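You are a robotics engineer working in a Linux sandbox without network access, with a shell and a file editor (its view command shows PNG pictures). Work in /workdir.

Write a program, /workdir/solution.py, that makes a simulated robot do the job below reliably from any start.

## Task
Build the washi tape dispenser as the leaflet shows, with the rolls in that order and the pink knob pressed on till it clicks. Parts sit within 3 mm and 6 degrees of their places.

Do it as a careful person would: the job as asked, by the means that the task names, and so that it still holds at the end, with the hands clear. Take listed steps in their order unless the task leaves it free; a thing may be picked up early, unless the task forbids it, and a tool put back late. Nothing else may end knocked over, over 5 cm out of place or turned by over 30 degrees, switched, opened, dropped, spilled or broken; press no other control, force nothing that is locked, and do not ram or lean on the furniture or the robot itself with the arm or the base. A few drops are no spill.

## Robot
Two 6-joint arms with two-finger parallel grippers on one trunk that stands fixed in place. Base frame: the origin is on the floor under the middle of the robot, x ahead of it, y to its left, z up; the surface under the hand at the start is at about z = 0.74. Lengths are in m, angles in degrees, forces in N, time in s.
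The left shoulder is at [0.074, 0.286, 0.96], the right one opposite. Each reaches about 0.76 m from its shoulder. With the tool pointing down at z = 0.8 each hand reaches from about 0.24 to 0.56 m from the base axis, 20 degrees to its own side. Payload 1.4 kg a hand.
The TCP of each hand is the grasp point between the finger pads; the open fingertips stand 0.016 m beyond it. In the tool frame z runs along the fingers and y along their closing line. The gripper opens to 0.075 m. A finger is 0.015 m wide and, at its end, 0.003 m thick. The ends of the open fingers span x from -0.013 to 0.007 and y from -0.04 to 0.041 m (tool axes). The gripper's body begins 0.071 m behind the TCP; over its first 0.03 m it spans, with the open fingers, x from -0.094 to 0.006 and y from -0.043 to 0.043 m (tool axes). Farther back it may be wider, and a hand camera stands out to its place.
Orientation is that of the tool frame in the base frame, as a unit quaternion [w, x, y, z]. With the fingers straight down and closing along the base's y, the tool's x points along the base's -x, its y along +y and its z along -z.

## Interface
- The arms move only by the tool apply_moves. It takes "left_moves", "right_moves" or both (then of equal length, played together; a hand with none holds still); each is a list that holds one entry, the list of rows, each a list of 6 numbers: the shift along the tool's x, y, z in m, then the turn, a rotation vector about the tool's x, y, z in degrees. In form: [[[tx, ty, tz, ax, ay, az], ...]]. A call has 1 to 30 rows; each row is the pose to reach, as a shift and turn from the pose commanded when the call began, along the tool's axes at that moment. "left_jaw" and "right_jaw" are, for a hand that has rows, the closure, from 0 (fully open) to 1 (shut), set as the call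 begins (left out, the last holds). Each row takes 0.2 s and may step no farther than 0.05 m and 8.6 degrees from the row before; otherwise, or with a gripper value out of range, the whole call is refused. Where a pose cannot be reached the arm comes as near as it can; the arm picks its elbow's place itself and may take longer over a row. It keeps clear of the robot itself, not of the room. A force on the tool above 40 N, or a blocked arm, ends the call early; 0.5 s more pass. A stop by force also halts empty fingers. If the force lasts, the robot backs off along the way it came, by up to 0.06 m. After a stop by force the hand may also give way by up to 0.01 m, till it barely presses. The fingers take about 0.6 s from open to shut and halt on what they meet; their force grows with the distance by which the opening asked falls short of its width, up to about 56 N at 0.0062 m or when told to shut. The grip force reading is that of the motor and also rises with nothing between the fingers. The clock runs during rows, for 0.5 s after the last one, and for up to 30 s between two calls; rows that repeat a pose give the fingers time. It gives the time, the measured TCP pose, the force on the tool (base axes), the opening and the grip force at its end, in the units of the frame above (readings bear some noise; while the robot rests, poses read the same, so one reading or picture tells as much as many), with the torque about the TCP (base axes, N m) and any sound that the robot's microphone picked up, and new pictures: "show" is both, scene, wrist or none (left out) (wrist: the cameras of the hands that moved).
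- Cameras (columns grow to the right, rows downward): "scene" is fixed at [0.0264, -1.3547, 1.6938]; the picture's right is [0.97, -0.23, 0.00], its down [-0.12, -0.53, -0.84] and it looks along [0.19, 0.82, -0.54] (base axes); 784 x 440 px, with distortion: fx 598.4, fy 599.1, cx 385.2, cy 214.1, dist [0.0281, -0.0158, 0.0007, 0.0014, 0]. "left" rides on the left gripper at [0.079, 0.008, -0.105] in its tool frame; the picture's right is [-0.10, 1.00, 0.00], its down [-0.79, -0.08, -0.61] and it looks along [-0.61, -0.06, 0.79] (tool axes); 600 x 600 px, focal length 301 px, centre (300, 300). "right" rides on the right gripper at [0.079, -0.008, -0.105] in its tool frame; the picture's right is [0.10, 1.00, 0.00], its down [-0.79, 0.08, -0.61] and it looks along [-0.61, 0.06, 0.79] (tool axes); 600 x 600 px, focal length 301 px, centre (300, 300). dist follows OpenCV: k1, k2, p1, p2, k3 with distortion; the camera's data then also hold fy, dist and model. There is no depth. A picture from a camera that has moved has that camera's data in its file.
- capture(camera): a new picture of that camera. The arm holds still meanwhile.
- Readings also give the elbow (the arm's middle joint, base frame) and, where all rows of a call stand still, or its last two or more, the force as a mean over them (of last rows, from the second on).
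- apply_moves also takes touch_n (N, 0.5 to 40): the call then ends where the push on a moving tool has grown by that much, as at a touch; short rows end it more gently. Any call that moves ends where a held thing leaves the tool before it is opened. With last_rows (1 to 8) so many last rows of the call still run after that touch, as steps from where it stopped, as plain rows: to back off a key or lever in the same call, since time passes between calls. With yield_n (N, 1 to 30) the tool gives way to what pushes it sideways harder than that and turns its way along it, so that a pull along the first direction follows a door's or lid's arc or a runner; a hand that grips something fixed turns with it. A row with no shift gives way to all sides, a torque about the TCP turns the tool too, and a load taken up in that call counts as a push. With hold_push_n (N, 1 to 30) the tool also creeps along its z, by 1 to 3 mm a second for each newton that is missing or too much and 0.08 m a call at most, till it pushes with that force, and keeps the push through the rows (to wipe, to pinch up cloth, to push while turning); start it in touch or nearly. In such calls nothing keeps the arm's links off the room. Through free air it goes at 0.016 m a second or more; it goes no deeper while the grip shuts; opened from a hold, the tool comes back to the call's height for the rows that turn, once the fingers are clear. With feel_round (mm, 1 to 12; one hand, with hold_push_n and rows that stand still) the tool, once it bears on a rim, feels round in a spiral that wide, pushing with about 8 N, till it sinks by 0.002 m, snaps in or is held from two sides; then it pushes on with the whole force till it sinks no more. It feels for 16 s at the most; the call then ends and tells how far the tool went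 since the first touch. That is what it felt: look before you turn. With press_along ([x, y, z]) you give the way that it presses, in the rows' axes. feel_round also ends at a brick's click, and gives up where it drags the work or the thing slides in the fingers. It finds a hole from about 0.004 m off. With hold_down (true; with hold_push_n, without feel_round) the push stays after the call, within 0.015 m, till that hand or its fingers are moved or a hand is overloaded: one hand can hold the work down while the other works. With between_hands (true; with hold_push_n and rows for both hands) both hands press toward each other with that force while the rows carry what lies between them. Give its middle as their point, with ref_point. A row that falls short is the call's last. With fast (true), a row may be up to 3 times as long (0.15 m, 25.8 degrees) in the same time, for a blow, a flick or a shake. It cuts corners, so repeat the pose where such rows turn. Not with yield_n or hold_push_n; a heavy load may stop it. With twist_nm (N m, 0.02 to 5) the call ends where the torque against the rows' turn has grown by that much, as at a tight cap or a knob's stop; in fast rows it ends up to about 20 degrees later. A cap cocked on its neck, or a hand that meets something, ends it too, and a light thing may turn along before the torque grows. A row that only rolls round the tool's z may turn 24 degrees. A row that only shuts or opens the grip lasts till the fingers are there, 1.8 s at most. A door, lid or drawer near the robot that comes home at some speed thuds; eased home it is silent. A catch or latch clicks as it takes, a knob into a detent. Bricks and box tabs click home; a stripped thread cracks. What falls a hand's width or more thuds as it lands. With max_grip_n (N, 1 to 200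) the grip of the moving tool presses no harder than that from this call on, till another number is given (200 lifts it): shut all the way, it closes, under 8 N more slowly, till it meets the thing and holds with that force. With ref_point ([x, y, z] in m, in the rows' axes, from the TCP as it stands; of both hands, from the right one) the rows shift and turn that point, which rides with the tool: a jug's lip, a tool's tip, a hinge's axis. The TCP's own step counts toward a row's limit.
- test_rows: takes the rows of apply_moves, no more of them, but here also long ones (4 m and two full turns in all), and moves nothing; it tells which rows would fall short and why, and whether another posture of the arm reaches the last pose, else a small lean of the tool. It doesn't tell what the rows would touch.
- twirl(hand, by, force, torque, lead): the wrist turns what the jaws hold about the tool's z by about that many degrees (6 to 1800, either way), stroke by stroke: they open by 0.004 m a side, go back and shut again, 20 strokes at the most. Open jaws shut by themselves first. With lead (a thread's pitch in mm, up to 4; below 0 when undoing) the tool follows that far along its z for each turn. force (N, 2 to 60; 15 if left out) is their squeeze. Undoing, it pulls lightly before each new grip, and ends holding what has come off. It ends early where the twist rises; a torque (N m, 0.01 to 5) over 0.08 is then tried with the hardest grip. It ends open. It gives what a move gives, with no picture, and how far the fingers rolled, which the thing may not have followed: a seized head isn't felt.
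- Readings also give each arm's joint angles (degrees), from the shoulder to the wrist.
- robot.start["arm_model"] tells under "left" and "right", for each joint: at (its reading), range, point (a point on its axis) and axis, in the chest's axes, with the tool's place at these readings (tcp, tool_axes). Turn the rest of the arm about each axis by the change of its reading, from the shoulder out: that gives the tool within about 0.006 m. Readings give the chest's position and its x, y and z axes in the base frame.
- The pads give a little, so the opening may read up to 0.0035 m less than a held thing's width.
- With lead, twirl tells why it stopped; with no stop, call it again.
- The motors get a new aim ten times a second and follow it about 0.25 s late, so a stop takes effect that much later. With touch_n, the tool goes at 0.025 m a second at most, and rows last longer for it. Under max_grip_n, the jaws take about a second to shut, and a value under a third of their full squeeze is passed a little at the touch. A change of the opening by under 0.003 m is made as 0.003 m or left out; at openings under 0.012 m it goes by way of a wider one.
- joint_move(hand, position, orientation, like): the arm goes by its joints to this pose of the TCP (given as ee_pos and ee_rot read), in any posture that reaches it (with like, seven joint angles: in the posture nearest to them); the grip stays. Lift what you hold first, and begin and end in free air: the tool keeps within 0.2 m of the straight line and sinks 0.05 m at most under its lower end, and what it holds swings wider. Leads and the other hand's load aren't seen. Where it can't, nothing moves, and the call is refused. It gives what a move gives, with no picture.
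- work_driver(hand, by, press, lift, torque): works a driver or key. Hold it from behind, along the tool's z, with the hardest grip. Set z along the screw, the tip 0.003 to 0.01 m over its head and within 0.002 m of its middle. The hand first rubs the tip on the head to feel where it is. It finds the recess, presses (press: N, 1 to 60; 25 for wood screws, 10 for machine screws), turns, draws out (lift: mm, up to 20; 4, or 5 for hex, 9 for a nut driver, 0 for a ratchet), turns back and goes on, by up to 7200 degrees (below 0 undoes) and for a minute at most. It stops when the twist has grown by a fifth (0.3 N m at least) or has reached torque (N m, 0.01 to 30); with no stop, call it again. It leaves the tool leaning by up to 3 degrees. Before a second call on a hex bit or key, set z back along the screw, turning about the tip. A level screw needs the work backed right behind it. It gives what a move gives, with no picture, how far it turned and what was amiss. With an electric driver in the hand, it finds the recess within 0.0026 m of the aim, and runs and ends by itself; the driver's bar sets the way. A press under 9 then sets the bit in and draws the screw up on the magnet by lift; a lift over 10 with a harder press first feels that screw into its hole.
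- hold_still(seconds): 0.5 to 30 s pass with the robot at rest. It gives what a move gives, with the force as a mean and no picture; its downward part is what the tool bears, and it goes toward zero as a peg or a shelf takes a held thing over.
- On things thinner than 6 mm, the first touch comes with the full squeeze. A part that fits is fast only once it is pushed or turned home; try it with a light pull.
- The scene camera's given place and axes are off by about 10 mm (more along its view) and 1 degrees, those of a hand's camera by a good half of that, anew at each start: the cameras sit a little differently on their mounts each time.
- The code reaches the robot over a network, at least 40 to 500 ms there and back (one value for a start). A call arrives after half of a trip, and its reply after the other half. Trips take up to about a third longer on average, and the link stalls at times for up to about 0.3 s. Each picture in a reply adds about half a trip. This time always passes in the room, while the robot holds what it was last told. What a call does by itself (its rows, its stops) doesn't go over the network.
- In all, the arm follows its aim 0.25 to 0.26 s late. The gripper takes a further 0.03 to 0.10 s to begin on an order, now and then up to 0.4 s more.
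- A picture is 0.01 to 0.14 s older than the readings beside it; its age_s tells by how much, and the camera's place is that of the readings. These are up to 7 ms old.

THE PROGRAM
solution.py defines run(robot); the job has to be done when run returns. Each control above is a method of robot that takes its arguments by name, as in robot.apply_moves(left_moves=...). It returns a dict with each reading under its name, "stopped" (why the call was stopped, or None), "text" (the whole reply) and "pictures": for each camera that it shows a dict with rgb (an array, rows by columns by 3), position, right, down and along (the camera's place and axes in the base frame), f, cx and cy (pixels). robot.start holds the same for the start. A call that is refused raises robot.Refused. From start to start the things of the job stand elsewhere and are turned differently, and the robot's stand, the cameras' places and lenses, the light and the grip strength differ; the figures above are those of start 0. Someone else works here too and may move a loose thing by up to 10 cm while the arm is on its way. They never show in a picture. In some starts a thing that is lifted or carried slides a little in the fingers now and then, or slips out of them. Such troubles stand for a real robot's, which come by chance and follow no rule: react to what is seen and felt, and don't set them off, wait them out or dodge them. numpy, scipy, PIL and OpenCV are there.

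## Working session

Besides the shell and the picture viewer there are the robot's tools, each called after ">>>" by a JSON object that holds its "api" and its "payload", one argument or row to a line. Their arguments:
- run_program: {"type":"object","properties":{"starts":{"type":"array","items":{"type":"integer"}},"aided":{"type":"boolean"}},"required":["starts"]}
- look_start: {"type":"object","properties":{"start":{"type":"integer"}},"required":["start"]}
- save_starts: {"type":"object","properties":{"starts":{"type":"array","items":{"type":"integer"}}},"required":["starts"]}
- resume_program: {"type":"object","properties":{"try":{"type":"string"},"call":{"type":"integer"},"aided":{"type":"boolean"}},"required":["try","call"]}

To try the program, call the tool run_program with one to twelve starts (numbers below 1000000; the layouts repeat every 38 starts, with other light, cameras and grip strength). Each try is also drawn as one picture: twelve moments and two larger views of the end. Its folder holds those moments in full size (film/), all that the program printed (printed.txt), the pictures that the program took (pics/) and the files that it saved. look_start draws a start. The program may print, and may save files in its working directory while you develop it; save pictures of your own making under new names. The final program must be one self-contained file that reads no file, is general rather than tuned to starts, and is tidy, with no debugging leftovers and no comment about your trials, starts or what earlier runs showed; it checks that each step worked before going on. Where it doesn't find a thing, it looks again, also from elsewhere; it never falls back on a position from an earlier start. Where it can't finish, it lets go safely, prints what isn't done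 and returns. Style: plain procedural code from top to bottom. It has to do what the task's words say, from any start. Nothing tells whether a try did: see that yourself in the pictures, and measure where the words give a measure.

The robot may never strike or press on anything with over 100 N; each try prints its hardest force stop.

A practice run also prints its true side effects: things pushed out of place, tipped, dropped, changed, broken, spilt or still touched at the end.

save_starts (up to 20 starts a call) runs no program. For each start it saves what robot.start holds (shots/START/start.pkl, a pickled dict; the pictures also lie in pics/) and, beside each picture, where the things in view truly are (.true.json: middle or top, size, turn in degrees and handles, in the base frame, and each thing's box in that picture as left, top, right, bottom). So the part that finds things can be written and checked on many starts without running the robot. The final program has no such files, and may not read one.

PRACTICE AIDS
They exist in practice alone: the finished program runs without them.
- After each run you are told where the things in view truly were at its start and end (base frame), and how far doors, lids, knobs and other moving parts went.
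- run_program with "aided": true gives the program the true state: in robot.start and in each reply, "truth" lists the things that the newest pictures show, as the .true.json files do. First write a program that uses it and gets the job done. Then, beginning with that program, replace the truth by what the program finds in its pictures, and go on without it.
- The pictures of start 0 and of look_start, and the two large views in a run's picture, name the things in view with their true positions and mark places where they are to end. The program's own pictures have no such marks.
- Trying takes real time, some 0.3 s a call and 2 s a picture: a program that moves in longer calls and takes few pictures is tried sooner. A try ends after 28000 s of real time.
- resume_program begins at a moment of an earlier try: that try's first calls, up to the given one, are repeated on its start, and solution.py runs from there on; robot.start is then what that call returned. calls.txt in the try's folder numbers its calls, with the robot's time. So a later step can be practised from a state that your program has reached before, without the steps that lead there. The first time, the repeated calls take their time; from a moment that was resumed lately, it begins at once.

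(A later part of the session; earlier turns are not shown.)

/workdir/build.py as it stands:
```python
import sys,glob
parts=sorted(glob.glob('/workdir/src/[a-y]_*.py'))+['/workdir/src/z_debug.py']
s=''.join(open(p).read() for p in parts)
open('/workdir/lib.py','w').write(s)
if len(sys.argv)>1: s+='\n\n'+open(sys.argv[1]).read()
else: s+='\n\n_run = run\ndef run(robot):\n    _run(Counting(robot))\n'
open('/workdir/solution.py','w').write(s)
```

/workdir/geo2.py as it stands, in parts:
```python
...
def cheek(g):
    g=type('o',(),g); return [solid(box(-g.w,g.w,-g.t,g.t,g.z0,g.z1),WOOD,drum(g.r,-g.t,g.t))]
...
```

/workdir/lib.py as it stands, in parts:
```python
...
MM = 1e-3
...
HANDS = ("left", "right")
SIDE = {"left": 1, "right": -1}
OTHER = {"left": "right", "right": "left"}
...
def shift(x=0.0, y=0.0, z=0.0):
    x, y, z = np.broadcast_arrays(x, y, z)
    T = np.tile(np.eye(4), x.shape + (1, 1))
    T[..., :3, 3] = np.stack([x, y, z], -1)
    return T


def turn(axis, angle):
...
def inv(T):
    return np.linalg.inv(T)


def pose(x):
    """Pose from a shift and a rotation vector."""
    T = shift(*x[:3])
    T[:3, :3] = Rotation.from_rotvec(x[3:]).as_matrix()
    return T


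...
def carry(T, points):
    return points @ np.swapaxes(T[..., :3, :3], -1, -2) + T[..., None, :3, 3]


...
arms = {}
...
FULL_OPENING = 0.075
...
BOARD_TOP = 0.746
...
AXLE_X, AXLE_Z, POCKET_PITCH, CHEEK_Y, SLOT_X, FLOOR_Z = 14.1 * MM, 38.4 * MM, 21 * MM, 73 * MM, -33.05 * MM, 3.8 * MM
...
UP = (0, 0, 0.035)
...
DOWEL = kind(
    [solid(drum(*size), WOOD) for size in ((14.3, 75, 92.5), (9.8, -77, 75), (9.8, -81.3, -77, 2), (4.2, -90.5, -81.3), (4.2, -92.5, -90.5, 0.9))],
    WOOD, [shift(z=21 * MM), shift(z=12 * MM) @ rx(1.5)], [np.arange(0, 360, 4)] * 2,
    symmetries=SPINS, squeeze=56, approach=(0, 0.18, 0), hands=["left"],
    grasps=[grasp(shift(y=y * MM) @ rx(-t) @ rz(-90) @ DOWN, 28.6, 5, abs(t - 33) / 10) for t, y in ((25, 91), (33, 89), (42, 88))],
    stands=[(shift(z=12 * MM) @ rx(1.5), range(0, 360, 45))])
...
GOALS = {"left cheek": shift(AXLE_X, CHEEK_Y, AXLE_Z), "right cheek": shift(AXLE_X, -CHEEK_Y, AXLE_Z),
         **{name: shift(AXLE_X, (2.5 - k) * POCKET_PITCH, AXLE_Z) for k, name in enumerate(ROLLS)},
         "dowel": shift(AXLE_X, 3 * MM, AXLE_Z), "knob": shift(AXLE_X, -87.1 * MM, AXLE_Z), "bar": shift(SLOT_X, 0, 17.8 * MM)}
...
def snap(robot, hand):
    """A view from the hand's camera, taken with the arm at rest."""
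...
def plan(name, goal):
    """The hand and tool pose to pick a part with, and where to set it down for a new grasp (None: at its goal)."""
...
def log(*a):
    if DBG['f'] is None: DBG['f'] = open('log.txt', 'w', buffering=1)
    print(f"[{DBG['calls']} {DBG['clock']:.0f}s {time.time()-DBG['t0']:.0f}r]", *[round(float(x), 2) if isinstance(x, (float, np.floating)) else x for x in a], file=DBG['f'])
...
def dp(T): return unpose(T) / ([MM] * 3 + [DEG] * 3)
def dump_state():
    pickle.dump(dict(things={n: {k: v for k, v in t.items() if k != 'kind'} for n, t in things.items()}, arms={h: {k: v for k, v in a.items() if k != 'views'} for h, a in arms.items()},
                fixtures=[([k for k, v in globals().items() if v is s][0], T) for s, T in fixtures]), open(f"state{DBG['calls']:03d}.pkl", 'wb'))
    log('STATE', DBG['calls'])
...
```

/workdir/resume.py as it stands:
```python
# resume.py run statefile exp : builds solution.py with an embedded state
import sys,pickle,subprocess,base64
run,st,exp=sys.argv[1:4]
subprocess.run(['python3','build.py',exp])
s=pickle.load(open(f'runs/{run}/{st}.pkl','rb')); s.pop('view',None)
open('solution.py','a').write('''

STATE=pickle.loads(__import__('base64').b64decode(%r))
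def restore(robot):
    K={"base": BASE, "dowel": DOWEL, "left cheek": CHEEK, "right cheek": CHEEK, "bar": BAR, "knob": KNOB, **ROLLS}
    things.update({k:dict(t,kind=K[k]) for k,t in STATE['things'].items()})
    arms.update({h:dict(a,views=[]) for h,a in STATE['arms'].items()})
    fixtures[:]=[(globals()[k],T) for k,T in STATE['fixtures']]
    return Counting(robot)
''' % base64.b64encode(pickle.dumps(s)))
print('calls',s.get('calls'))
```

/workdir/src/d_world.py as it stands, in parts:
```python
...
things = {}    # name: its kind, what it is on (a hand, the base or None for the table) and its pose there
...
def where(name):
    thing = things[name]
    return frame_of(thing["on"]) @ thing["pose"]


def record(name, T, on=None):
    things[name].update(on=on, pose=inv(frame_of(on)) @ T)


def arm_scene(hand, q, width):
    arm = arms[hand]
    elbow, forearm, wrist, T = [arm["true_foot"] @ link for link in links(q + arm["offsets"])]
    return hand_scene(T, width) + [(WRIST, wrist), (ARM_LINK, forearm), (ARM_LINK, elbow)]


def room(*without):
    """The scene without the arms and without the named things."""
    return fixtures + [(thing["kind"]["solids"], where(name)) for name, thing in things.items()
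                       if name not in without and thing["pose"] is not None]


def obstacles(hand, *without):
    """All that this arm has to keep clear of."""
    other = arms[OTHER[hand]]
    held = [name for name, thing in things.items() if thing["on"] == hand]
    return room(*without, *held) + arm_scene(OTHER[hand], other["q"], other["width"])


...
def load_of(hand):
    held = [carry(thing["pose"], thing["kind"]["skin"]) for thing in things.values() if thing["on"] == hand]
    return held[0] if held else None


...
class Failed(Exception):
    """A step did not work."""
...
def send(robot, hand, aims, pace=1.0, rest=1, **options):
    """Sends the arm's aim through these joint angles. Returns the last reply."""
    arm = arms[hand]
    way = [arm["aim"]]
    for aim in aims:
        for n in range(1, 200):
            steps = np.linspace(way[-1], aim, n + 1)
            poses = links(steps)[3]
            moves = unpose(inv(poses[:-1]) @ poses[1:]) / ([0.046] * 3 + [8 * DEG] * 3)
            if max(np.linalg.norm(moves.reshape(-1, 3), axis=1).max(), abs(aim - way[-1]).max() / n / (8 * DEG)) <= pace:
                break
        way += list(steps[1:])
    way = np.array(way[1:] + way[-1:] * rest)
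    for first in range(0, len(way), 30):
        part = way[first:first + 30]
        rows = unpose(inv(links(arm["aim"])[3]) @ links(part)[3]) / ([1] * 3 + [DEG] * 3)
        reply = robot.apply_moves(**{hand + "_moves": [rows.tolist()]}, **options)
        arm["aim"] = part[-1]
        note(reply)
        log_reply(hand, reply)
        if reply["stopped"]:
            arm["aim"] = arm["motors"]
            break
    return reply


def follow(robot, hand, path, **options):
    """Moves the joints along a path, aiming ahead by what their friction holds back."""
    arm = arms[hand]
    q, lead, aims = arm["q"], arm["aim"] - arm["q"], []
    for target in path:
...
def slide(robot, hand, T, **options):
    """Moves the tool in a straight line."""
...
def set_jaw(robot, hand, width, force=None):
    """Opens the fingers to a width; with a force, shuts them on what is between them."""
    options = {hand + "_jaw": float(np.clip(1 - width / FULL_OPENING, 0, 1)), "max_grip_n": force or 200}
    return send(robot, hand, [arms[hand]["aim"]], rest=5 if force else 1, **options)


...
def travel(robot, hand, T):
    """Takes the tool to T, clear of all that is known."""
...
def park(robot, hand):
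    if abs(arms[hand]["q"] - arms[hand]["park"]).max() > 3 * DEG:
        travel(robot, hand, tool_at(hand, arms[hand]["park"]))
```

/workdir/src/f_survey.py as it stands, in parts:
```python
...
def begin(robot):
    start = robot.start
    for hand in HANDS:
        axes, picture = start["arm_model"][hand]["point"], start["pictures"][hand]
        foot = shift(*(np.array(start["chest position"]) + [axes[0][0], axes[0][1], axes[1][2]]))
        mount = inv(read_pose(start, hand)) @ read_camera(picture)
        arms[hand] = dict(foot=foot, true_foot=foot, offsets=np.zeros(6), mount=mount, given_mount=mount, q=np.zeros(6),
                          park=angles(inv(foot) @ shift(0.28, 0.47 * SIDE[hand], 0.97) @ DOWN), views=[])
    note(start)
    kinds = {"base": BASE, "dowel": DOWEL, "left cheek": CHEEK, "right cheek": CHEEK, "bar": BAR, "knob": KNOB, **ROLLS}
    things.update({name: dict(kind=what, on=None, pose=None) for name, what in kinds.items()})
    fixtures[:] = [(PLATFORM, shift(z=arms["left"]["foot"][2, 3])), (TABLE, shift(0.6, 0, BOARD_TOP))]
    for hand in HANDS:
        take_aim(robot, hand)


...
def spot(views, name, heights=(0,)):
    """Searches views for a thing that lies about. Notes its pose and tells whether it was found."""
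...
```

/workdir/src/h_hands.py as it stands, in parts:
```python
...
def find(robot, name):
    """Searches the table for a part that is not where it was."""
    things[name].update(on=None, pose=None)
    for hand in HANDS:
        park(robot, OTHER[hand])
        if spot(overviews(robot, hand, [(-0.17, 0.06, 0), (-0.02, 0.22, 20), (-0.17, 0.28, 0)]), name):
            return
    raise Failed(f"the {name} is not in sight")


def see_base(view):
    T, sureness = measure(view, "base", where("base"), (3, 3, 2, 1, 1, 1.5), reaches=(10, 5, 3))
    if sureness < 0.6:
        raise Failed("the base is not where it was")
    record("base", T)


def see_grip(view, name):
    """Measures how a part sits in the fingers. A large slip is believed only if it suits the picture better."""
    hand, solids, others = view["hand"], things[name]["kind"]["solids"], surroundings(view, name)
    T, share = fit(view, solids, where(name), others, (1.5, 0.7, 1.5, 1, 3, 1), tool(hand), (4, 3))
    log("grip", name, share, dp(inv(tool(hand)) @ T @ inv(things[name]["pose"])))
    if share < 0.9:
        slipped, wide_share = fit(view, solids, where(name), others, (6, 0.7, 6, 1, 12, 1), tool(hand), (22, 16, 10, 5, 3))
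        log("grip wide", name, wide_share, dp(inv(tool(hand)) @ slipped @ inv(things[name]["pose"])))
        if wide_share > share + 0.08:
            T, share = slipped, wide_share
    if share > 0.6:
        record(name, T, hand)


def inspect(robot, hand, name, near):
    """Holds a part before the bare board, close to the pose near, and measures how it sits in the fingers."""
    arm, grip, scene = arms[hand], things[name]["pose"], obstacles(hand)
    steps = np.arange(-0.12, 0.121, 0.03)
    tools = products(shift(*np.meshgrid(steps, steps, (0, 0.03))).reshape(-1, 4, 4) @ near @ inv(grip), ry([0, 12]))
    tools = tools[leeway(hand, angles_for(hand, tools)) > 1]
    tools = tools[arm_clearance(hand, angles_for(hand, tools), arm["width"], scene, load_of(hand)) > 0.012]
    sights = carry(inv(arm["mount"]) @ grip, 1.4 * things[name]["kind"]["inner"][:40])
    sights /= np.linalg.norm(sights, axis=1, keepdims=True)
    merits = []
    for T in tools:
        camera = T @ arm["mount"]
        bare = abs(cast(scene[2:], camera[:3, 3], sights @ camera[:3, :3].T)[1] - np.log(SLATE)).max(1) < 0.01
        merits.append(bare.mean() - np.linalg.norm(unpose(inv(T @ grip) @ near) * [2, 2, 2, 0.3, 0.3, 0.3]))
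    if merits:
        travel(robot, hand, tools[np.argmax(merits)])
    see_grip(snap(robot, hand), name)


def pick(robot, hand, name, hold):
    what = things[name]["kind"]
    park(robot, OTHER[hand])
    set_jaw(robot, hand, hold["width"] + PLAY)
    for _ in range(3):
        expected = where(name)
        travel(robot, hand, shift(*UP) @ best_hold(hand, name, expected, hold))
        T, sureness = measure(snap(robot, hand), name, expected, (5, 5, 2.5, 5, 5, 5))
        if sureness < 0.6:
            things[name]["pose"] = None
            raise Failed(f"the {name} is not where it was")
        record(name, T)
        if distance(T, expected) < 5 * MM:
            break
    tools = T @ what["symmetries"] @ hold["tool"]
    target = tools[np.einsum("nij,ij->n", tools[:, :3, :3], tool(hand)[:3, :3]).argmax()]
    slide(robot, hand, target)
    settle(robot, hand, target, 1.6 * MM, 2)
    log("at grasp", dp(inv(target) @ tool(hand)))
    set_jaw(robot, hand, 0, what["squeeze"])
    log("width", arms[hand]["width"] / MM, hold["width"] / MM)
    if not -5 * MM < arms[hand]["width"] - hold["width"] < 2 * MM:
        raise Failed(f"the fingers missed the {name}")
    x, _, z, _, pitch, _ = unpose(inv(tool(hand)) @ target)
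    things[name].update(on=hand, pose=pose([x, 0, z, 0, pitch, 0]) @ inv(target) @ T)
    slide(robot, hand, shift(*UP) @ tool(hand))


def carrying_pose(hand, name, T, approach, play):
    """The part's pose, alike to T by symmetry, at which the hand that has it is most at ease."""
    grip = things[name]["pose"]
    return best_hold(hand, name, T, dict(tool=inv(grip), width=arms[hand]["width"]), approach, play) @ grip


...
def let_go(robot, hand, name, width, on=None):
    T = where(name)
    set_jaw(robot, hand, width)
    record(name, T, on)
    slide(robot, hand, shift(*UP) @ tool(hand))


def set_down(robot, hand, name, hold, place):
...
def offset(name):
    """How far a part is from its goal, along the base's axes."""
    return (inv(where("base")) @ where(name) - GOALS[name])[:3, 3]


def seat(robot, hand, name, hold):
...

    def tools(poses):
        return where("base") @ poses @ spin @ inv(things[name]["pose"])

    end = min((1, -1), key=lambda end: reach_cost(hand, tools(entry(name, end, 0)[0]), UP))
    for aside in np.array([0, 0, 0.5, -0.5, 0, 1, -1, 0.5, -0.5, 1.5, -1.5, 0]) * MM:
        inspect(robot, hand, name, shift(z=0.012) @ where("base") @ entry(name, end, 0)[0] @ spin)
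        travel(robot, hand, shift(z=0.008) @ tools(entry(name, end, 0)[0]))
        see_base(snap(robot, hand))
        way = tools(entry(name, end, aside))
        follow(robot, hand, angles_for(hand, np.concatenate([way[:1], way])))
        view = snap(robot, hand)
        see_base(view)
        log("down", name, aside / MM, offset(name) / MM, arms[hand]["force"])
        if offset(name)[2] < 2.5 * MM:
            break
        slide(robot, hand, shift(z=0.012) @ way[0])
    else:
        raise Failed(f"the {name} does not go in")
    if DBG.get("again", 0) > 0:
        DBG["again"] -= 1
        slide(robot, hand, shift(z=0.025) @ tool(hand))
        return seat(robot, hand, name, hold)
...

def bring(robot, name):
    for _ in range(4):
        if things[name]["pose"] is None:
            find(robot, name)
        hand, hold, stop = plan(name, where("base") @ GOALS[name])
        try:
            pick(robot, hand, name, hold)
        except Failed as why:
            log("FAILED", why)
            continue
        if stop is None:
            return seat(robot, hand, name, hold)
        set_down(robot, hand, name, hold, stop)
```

View /workdir/runs/019_start0/film.png

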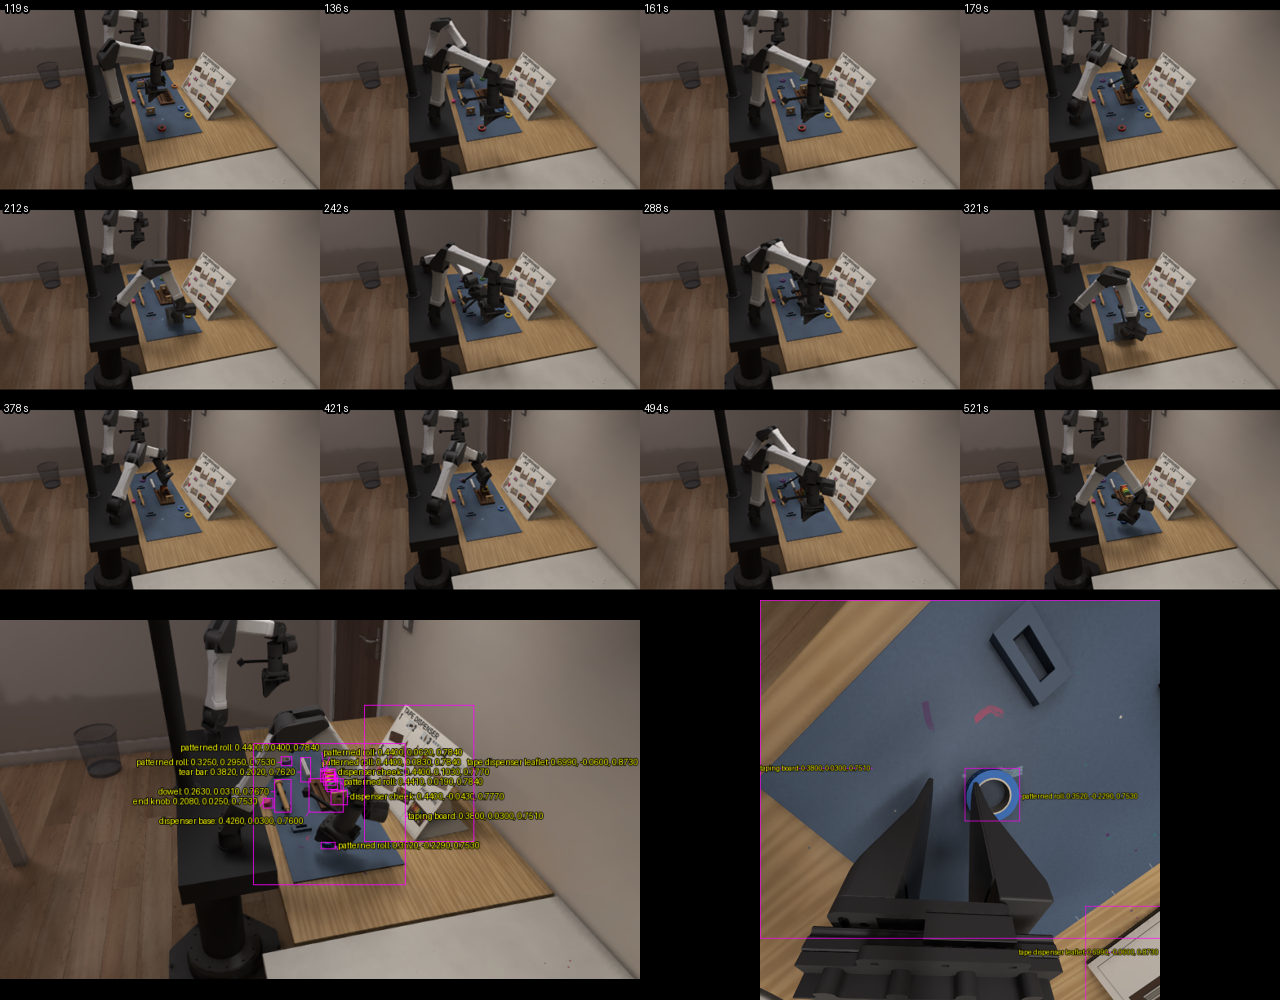

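```bash
cd /workdir && python3 show.py 019_start0 4 2 21:180,170,420,440 23:180,170,420,440 24r:180,170,420,440 26:180,170,420,440 33:180,170,420,440 35r:180,170,420,440 38:180,170,420,440 40:180,170,420,440 6:180,170,420,440 9:180,170,420,440 43:180,170,420,440 19:180,170,420,440
```

```text
(no output)
```

View /workdir/v/m.jpg

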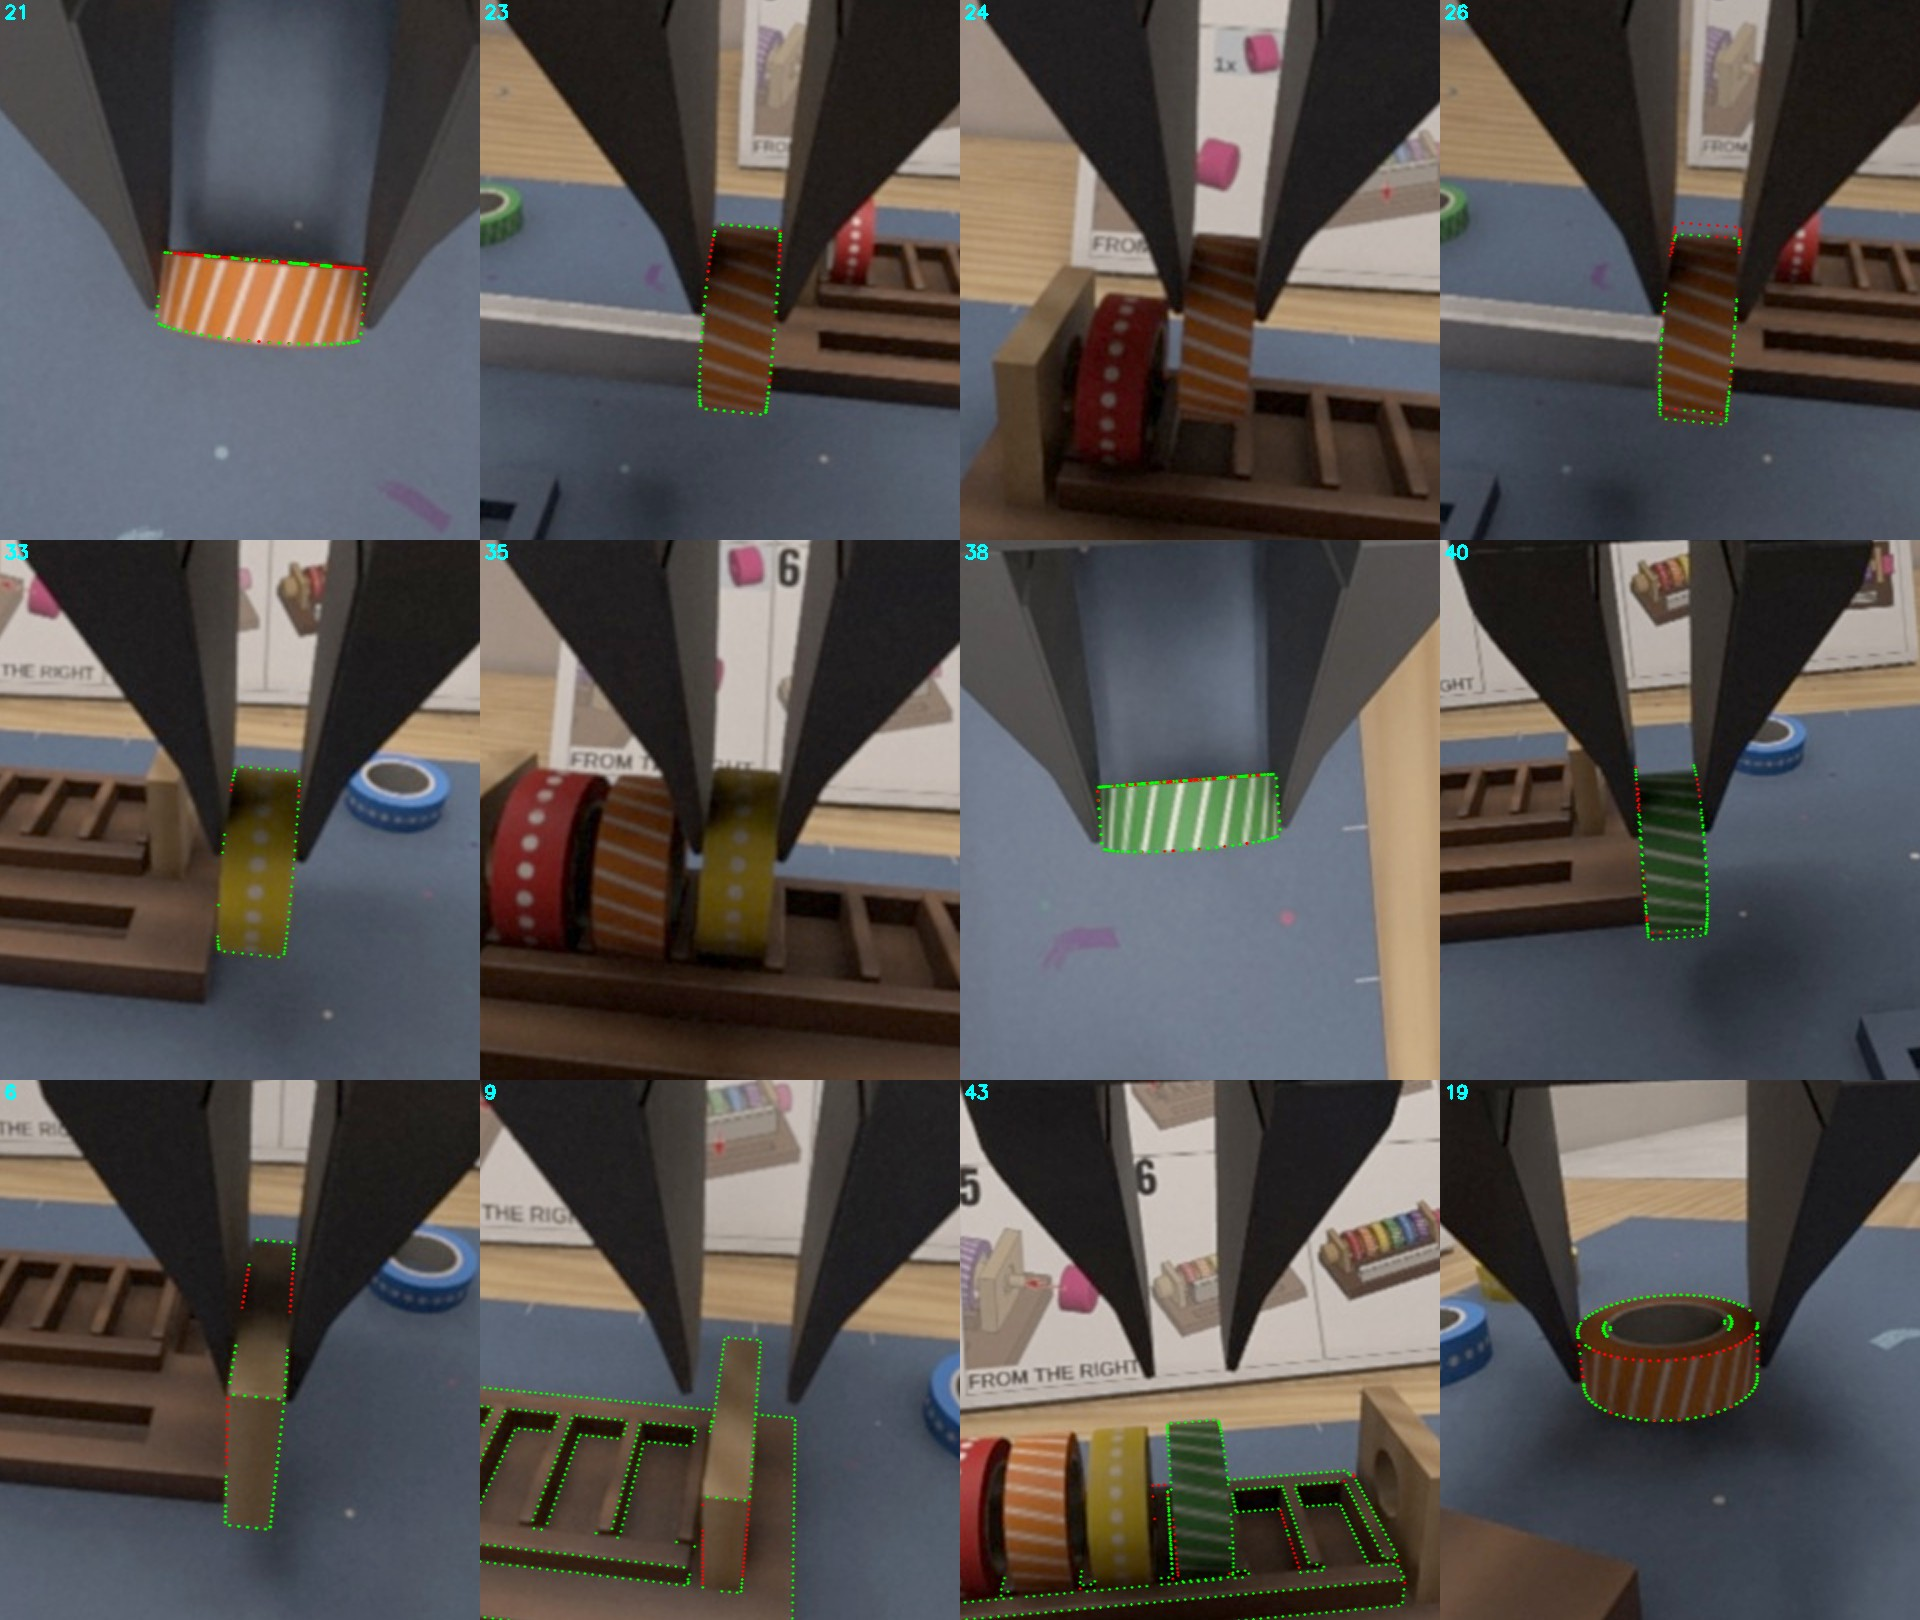

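```bash
cd /workdir && python3 - <<'E'
p='src/d_world.py'; s=open(p).read()
s=s.replace('''def arm_scene(hand, q, width):''','''def held_by(hand):
    return next((name for name, thing in things.items() if thing["on"] == hand), None)


def lose(name):
    things[name].update(last=where(name)[:3, 3], on=None, pose=None)


def arm_scene(hand, q, width):''')
s=s.replace('''    held = [name for name, thing in things.items() if thing["on"] == hand]
    return room(*without, *held) + arm_scene''','''    return room(*without, held_by(hand)) + arm_scene''')
s=s.replace('''    held = [carry(thing["pose"], thing["kind"]["skin"]) for thing in things.values() if thing["on"] == hand]
    return held[0] if held else None
''','''    held = things.get(held_by(hand))
    return held and carry(held["pose"], held["kind"]["skin"])
''')
s=s.replace('''        if reply["stopped"]:
            arm["aim"] = arm["motors"]
            break
    return reply
''','''        if reply["stopped"]:
            arm["aim"] = arm["motors"]
        name = held_by(hand)
        if name and (arm["width"] < things[name]["width"] - 5 * MM or "left the tool" in str(reply["stopped"])):
            lose(name)
            raise Failed(f"the {name} slipped out of the fingers")
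        if reply["stopped"]:
            break
    return reply
''')
open(p,'w').write(s)

p='src/h_hands.py'; s=open(p).read()
s=s.replace('''def see_grip(view, name):''','''def see_grip(view, name, least_share=0.6):''').replace('''    if share > 0.6:
        record(name, T, hand)''','''    if share > least_share:
        record(name, T, hand)''')
s=s.replace('''    sights = carry(inv(arm["mount"]) @ grip, 1.4 * things[name]["kind"]["inner"][:40])
''','''    margin = 0.02 * np.c_[np.cos(np.arange(60)), np.sin(np.arange(60)), np.zeros(60)]
    sights = carry(inv(arm["mount"]) @ grip, things[name]["kind"]["inner"][:60]) + margin
''')
s=s.replace("[2, 2, 2, 0.3, 0.3, 0.3]","[1.2, 1.2, 1.2, 0.3, 0.3, 0.3]")
s=s.replace('''            things[name]["pose"] = None
            raise''','''            lose(name)
            raise''')
s=s.replace("things[name].update(on=hand, pose=pose(","things[name].update(on=hand, width=arms[hand][\"width\"], pose=pose(")
s=s.replace('''        see_base(snap(robot, hand))
        way = tools''','''        view = snap(robot, hand)
        see_base(view)
        see_grip(view, name, 0.8)
        way = tools''')
a=s.index("def bring(robot")
s=s[:a]+'''def axle_pose(out, x=0.0, z=0.0):
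    """The dowel's pose in the base's frame, so far out of its place; its tip is off by x and z at the right cheek."""
    hole = shift(AXLE_X, CHEEK_Y, AXLE_Z)
    return hole @ turn(2, x / (2 * CHEEK_Y)) @ turn(0, -z / (2 * CHEEK_Y)) @ inv(hole) @ shift(y=out) @ GOALS["dowel"]


def thread(robot, hand, name, hold):
    """Pushes the dowel through the cheeks and rolls."""
    goal = where("base") @ GOALS[name]
    spin = inv(goal) @ carrying_pose(hand, name, goal, DOWEL["approach"], 3 * MM)

    def tool_for(*place):
        return where("base") @ axle_pose(*place) @ spin @ inv(things[name]["pose"])

    inspect(robot, hand, name, shift(z=0.02) @ where("base") @ axle_pose(0.18) @ spin)
    travel(robot, hand, tool_for(0.18))
    for out in (0.178, 0.162, 0.14, 0.08, 0.025, 0.014, 0.004, -0.001):
        view = snap(robot, hand)
        see_base(view)
        if out > 0.15:
            see_grip(view, name)
        log("dowel at", dp(inv(where("base") @ GOALS[name] @ spin) @ where(name)), carry(inv(where("base") @ GOALS[name]) @ where(name), np.array([[0, -0.08, 0]]))[0] / MM, arms[hand]["force"])
        slide(robot, hand, tool_for(out), pace=0.3)
    see_base(snap(robot, hand))
    log("dowel at", offset(name) / MM, arms[hand]["force"])
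    let_go(robot, hand, name, hold["width"] + 10 * MM, "base")


def bring(robot, name):
    for _ in range(8):
        try:
            if things[name]["pose"] is None:
                find(robot, name)
            hand, hold, stop = plan(name, where("base") @ GOALS[name])
            pick(robot, hand, name, hold)
            if stop is None:
                return {"dowel": thread}.get(name, seat)(robot, hand, name, hold)
            set_down(robot, hand, name, hold, stop)
        except Failed as why:
            log("FAILED", why)
            if things[name]["on"] is not None:
                raise
    raise Failed("too many tries")
'''
s=s.replace('''    for hand in HANDS:
        park(robot, OTHER[hand])
        if spot(''','''    for hand in sorted(HANDS, key=lambda hand: -SIDE[hand] * things[name]["last"][1]):
        set_jaw(robot, hand, FULL_OPENING)
        park(robot, OTHER[hand])
        if spot(''')
open(p,'w').write(s)
p='src/f_survey.py'; s=open(p).read()
s=s.replace("dict(kind=what, on=None, pose=None)","dict(kind=what, on=None, pose=None, last=np.array([0.4, 0, BOARD_TOP]))")
open(p,'w').write(s)
E
cat > exp/a.py <<'E'
def run(robot):
    robot=restore(robot)
    for name in GOALS:
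        if things[name]["on"]=="base" or name=="knob": continue
        try: bring(robot,name)
        except Failed as e: log("GAVE UP",name,e); return
        dump_state()
        if name=="dowel": return
E
python3 resume.py 019_start0 state170 exp/a.py; sed -n '225,230p' runs/019_start0/calls.txt | cut -c1-150; wc -l runs/019_start0/calls.txt; sed -n '168,172p' runs/019_start0/calls.txt | cut -c1-150; head -3 runs/019_start0/calls.txt | cut -c1-200
```

```text
calls None
225 494.0 s apply_moves
226 495.5 s apply_moves
227 496.7 s apply_moves
228 502.1 s apply_moves
229 503.6 s apply_moves
230 507.0 s apply_moves
237 runs/019_start0/calls.txt
168 369.2 s apply_moves
169 370.4 s apply_moves
170 372.1 s apply_moves
171 373.6 s apply_moves
172 374.9 s apply_moves
1 1.0 s joint_move
2 2.1 s joint_move
3 4.7 s apply_moves
```

>>> {"api": "resume_program", "payload": {
  "try": "019_start0",
  "call": 227
}}

```text
start 0: the program ran to its end; ended at 661 s after 78 calls; force stops 0; side effects: washi dowel is still touched; picture: runs/020_start0/film.png
truly, at the start (base frame, m): dispenser cheek middle [0.29, 0.2, 0.773], turned -90.0 degrees; dispenser cheek middle [0.29, -0.14, 0.773], turned -90.0 degrees; patterned roll middle [0.322, -0.294, 0.753], turned 170.0 degrees; patterned roll middle [0.538, 0.149, 0.753], turned 106.0 degrees; patterned roll middle [0.514, -0.215, 0.753], turned -54.0 degrees; patterned roll middle [0.483, 0.283, 0.753], turned -63.0 degrees; patterned roll middle [0.497, -0.133, 0.753], turned -130.0 degrees; patterned roll middle [0.325, 0.295, 0.753], turned 110.0 degrees; dowel middle [0.263, 0.031, 0.767], turned 0.0 degrees; tear bar middle [0.382, 0.202, 0.762], turned 88.0 degrees; end knob middle [0.208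, 0.025, 0.753], turned 154.0 degrees; taping board middle [0.38, 0.03, 0.751], turned -90.0 degrees; dispenser base middle [0.426, 0.03, 0.76], turned -90.0 degrees; tape dispenser leaflet middle [0.699, -0.06, 0.873], turned -86.0 degrees
truly, at the end (base frame, m): dispenser cheek middle [0.44, 0.103, 0.777], turned -90.0 degrees; dispenser cheek middle [0.44, -0.043, 0.777], turned -89.0 degrees; patterned roll middle [0.44, 0.083, 0.784], turned -1.0 degrees; patterned roll middle [0.441, 0.062, 0.784], turned 0.0 degrees; patterned roll middle [0.455, -0.261, 0.753], turned -53.0 degrees; patterned roll middle [0.44, 0.019, 0.784], turned -1.0 degrees; patterned roll middle [0.441, -0.001, 0.784], turned -179.0 degrees; patterned roll middle [0.441, -0.022, 0.784], turned 0.0 degrees; dowel middle [0.434, 0.218, 0.787], turned 3.0 degrees; tear bar middle [0.382, 0.202, 0.762], turned 89.0 degrees; end knob middle [0.208, 0.025, 0.753], turned 154.0 degrees; dispenser base middle [0.426, 0.03, 0.76], turned -90.0 degrees; taping board middle [0.38, 0.03, 0.751], turned -90.0 degrees; tape dispenser leaflet middle [0.699, -0.06, 0.873], turned -86.0 degrees
```

```bash
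cd /workdir && cut -c1-150 runs/020_start0/log.txt
```

```text
[0 0s 247r] plan blue right 7 0.8 3.59 [ 280.  -240.   768.5    0.     0.    30. ]
[6 504s 253r] FAILED the arm fell short
[6 504s 254r] plan blue right 7 0.8 3.59 [ 280.  -240.   768.5    0.     0.    30. ]
[9 514s 258r] VIEW 0 right
[9 514s 258r] measure blue 0.99 1.0 0.8 [-0.71  0.23 -0.02] [0.33 0.41 0.13]
[11 517s 259r] at grasp [-0.45  0.79 -0.09 -0.02 -0.14  0.2 ]
[12 520s 261r] width 44.3 45.0
[15 527s 266r] VIEW 1 right
[15 527s 266r] grip blue 0.52 [-1.44  0.21 -0.64 -0.    1.29 -0.  ]
[15 527s 266r] grip wide blue 0.87 [-1.54  0.16 -0.56 -0.21  2.64  0.24]
[16 529s 267r] set down [-1.39 -0.31  2.04  0.23  0.7  -0.19]
[18 532s 269r] plan blue right 9 0.04 0.08 None
[21 539s 273r] VIEW 2 right
[21 539s 273r] measure blue 0.93 1.0 0.77 [-0.67 -0.41  0.32] [ 3.71 -1.59 -0.72]
[22 541s 273r] at grasp [-0.35 -0.16  0.79  0.18  0.06 -0.41]
[23 544s 276r] width 14.9 15.0
[26 549s 281r] VIEW 3 right
[26 549s 281r] grip blue 0.8 [-1.79  0.06  0.97 -0.12 -0.02  0.47]
[26 549s 281r] grip wide blue 0.8 [-2.05  0.06  1.34 -0.16  0.01  0.47]
[28 554s 286r] VIEW 4 right
[28 554s 286r] measure base 0.96 0.71 0.85 [-0.1  -0.07 -0.27] [ 0.61 -0.35 -0.38]
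[28 554s 286r] grip blue 0.65 [ 0.1   0.03 -0.12  0.08  0.02  0.38]
[28 554s 286r] grip wide blue 0.64 [ 0.83  0.03 -0.25  0.08 -1.14  0.42]
[30 560s 293r] VIEW 5 right
[30 560s 293r] measure base 0.94 0.69 0.69 [ 0.01 -0.06  0.  ] [ 0.06 -1.1  -0.58]
[30 560s 293r] down blue 0.0 [ 0.47 -0.05 -0.27] [-1.2  0.4  2.7]
[33 564s 297r] VIEW 6 right
[33 564s 297r] measure base 0.94 0.63 0.79 [-0.03  0.09 -0.07] [0.06 0.78 0.78]
[33 564s 297r] measure blue 0.92 1.0 0.81 [-1.52 -0.02  0.52] [-0.47 -0.14 -0.12]
[33 564s 297r] seated blue 0.92 [-0.48 -0.14 -0.12 -1.51  0.    0.53]
[33 564s 297r] STATE 33
[33 564s 298r] plan purple right 7 1.02 4.85 [ 355.  -240.   768.5    0.     0.     0. ]
[36 572s 302r] VIEW 7 right
[36 572s 302r] measure purple 0.94 1.0 0.61 [0.52 0.59 1.12] [1.07 1.12 4.71]
[39 577s 304r] at grasp [ 1.96 -0.82  0.31  0.07  0.18  0.11]
[40 580s 307r] width 44.3 45.0
[44 592s 316r] VIEW 8 right
[44 592s 316r] grip purple 0.82 [-0.3   0.08 -0.75  0.1   0.47 -0.12]
[44 592s 316r] grip wide purple 0.84 [-0.19  0.08 -0.92  0.07  0.47 -0.09]
[45 593s 317r] set down [-1.11 -1.05  0.8   0.15  0.19 -0.07]
[47 596s 319r] plan purple right 9 0.02 1.34 None
[50 603s 322r] VIEW 9 right
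[50 603s 322r] measure purple 0.74 1.0 0.59 [-1.34 -0.02  0.34] [ 2.58 -0.67 -0.82]
[51 605s 323r] at grasp [ 1.38 -0.41  0.62  0.06  0.05 -0.4 ]
[52 608s 325r] width 14.9 15.0
[55 613s 332r] VIEW 10 right
[55 613s 332r] grip purple 0.66 [-0.33  0.07  0.72  0.1  -0.    0.12]
[55 613s 332r] grip wide purple 0.85 [-2.85 -0.    0.37 -0.39  0.49  0.32]
[58 619s 337r] VIEW 11 right
[58 619s 337r] measure base 0.98 0.53 0.8 [-0.08  0.1  -0.11] [ 0.72 -1.48 -0.86]
[58 619s 338r] grip purple 0.49 [ 0.19 -0.03 -0.11  0.3   0.02 -0.1 ]
[58 619s 338r] grip wide purple 0.42 [-3.73 -0.06 -1.82  0.27  7.4  -0.17]
[60 625s 346r] VIEW 12 right
[60 625s 346r] measure base 0.95 0.55 0.8 [-0.11 -0.08  0.13] [-0.83  0.74  0.06]
[60 625s 346r] down purple 0.0 [ 0.76 -1.03 -0.15] [-2.4  1.1  3.5]
[63 629s 350r] VIEW 13 right
[63 629s 350r] measure base 0.95 0.49 0.88 [ 0.02  0.19 -0.01] [0.12 0.14 0.26]
[63 629s 350r] measure purple 0.65 1.0 0.52 [-2.19 -0.01  1.24] [-1.08 -0.31 -0.32]
[63 629s 350r] seated purple 0.65 [-1.08 -0.3  -0.31 -2.18  0.01  1.26]
[63 629s 350r] STATE 63
[63 629s 350r] plan dowel left 1 0.13 1.85 None
[67 640s 355r] VIEW 14 left
[67 640s 355r] measure dowel 0.72 1.0 0.97 [ 0.46  9.63 -0.91] [ 1.54 -3.3  -2.76]
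[70 645s 358r] at grasp [ 0.16 -1.5  -0.3   0.14 -0.23 -0.04]
[71 647s 359r] width 27.3 28.6
[74 654s 365r] VIEW 15 left
[74 654s 365r] grip dowel 0.62 [ 0.77 -0.98  3.81 -0.45 -1.2  -0.7 ]
[74 654s 365r] grip wide dowel 0.85 [ 4.09 -0.73 11.26 -0.4  -3.83 -0.62]
[76 657s 367r] VIEW 16 left
[76 657s 367r] measure base 0.86 0.23 0.83 [ 0.18 -0.23  1.09] [-3.82  0.09 -1.96]
[76 657s 367r] grip dowel 0.84 [ 0.15 -0.02 -0.18  0.01 -0.07  0.03]
[76 657s 367r] grip wide dowel 0.83 [ 0.32  0.   -0.51  0.02 -0.01  0.03]
[76 657s 367r] dowel at [  5.45 179.69   2.59  -0.01   0.28  -1.33] [ 4.14 99.71  1.59] [ 1.7  0.7 -1.3]
[78 660s 370r] VIEW 17 left
[78 660s 370r] measure base 0.95 0.19 0.92 [ 0.   -0.02 -0.1 ] [-0.05 -1.22 -0.37]
[78 660s 370r] FAILED the base is not where it was
[78 660s 370r] GAVE UP dowel the base is not where it was
```

View /workdir/runs/020_start0/film.png

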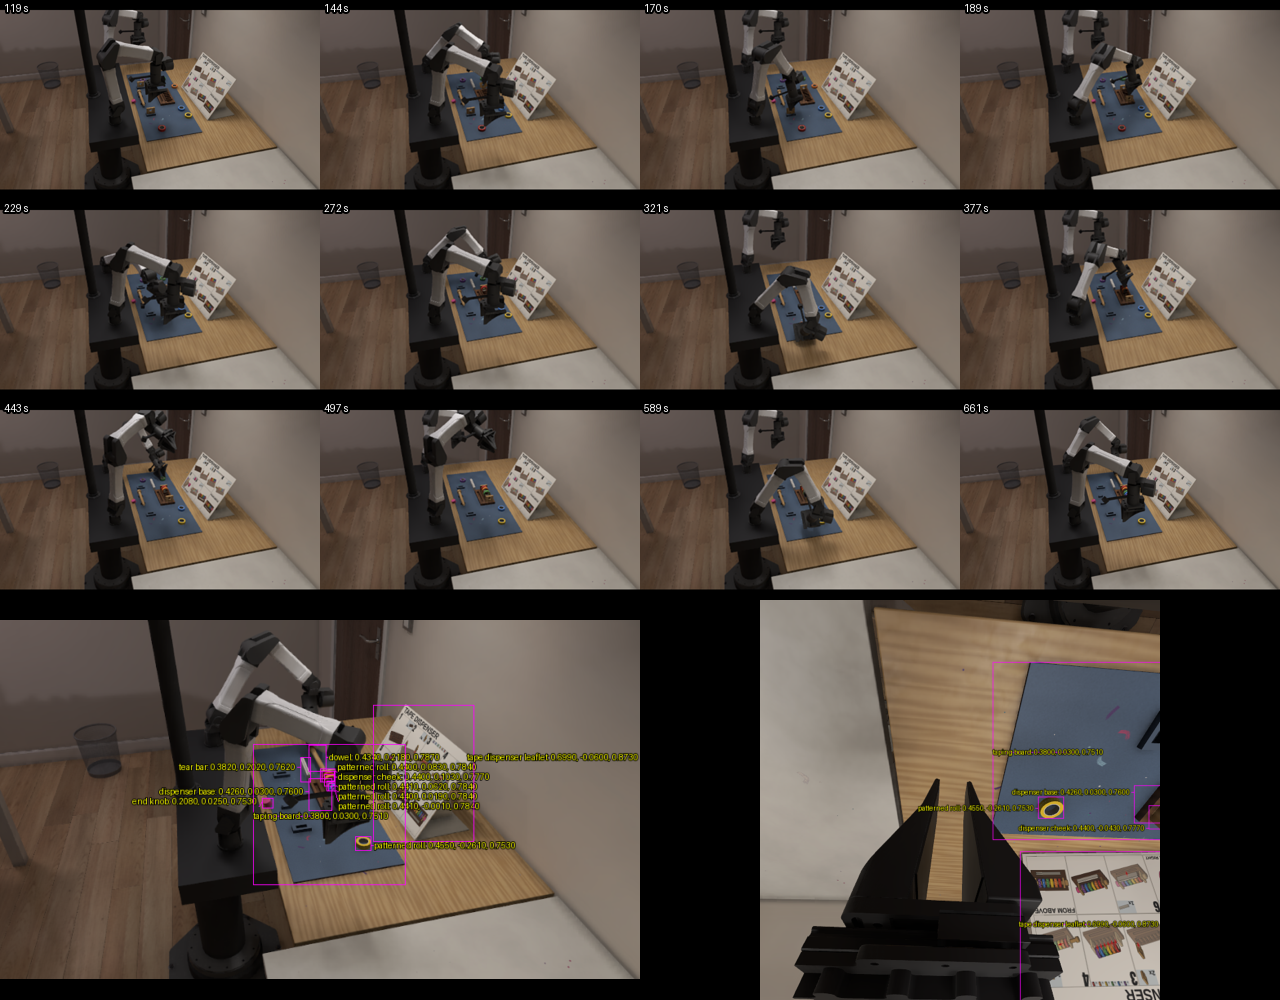

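```bash
cd /workdir && python3 show.py 020_start0 4 2.2 14:170,150,430,440 15:170,150,430,440 16r:170,150,430,440 17:170,150,430,440 10:170,150,430,440 11:170,150,430,440 13:170,150,430,440 1:170,150,430,440
```

```text
(no output)
```

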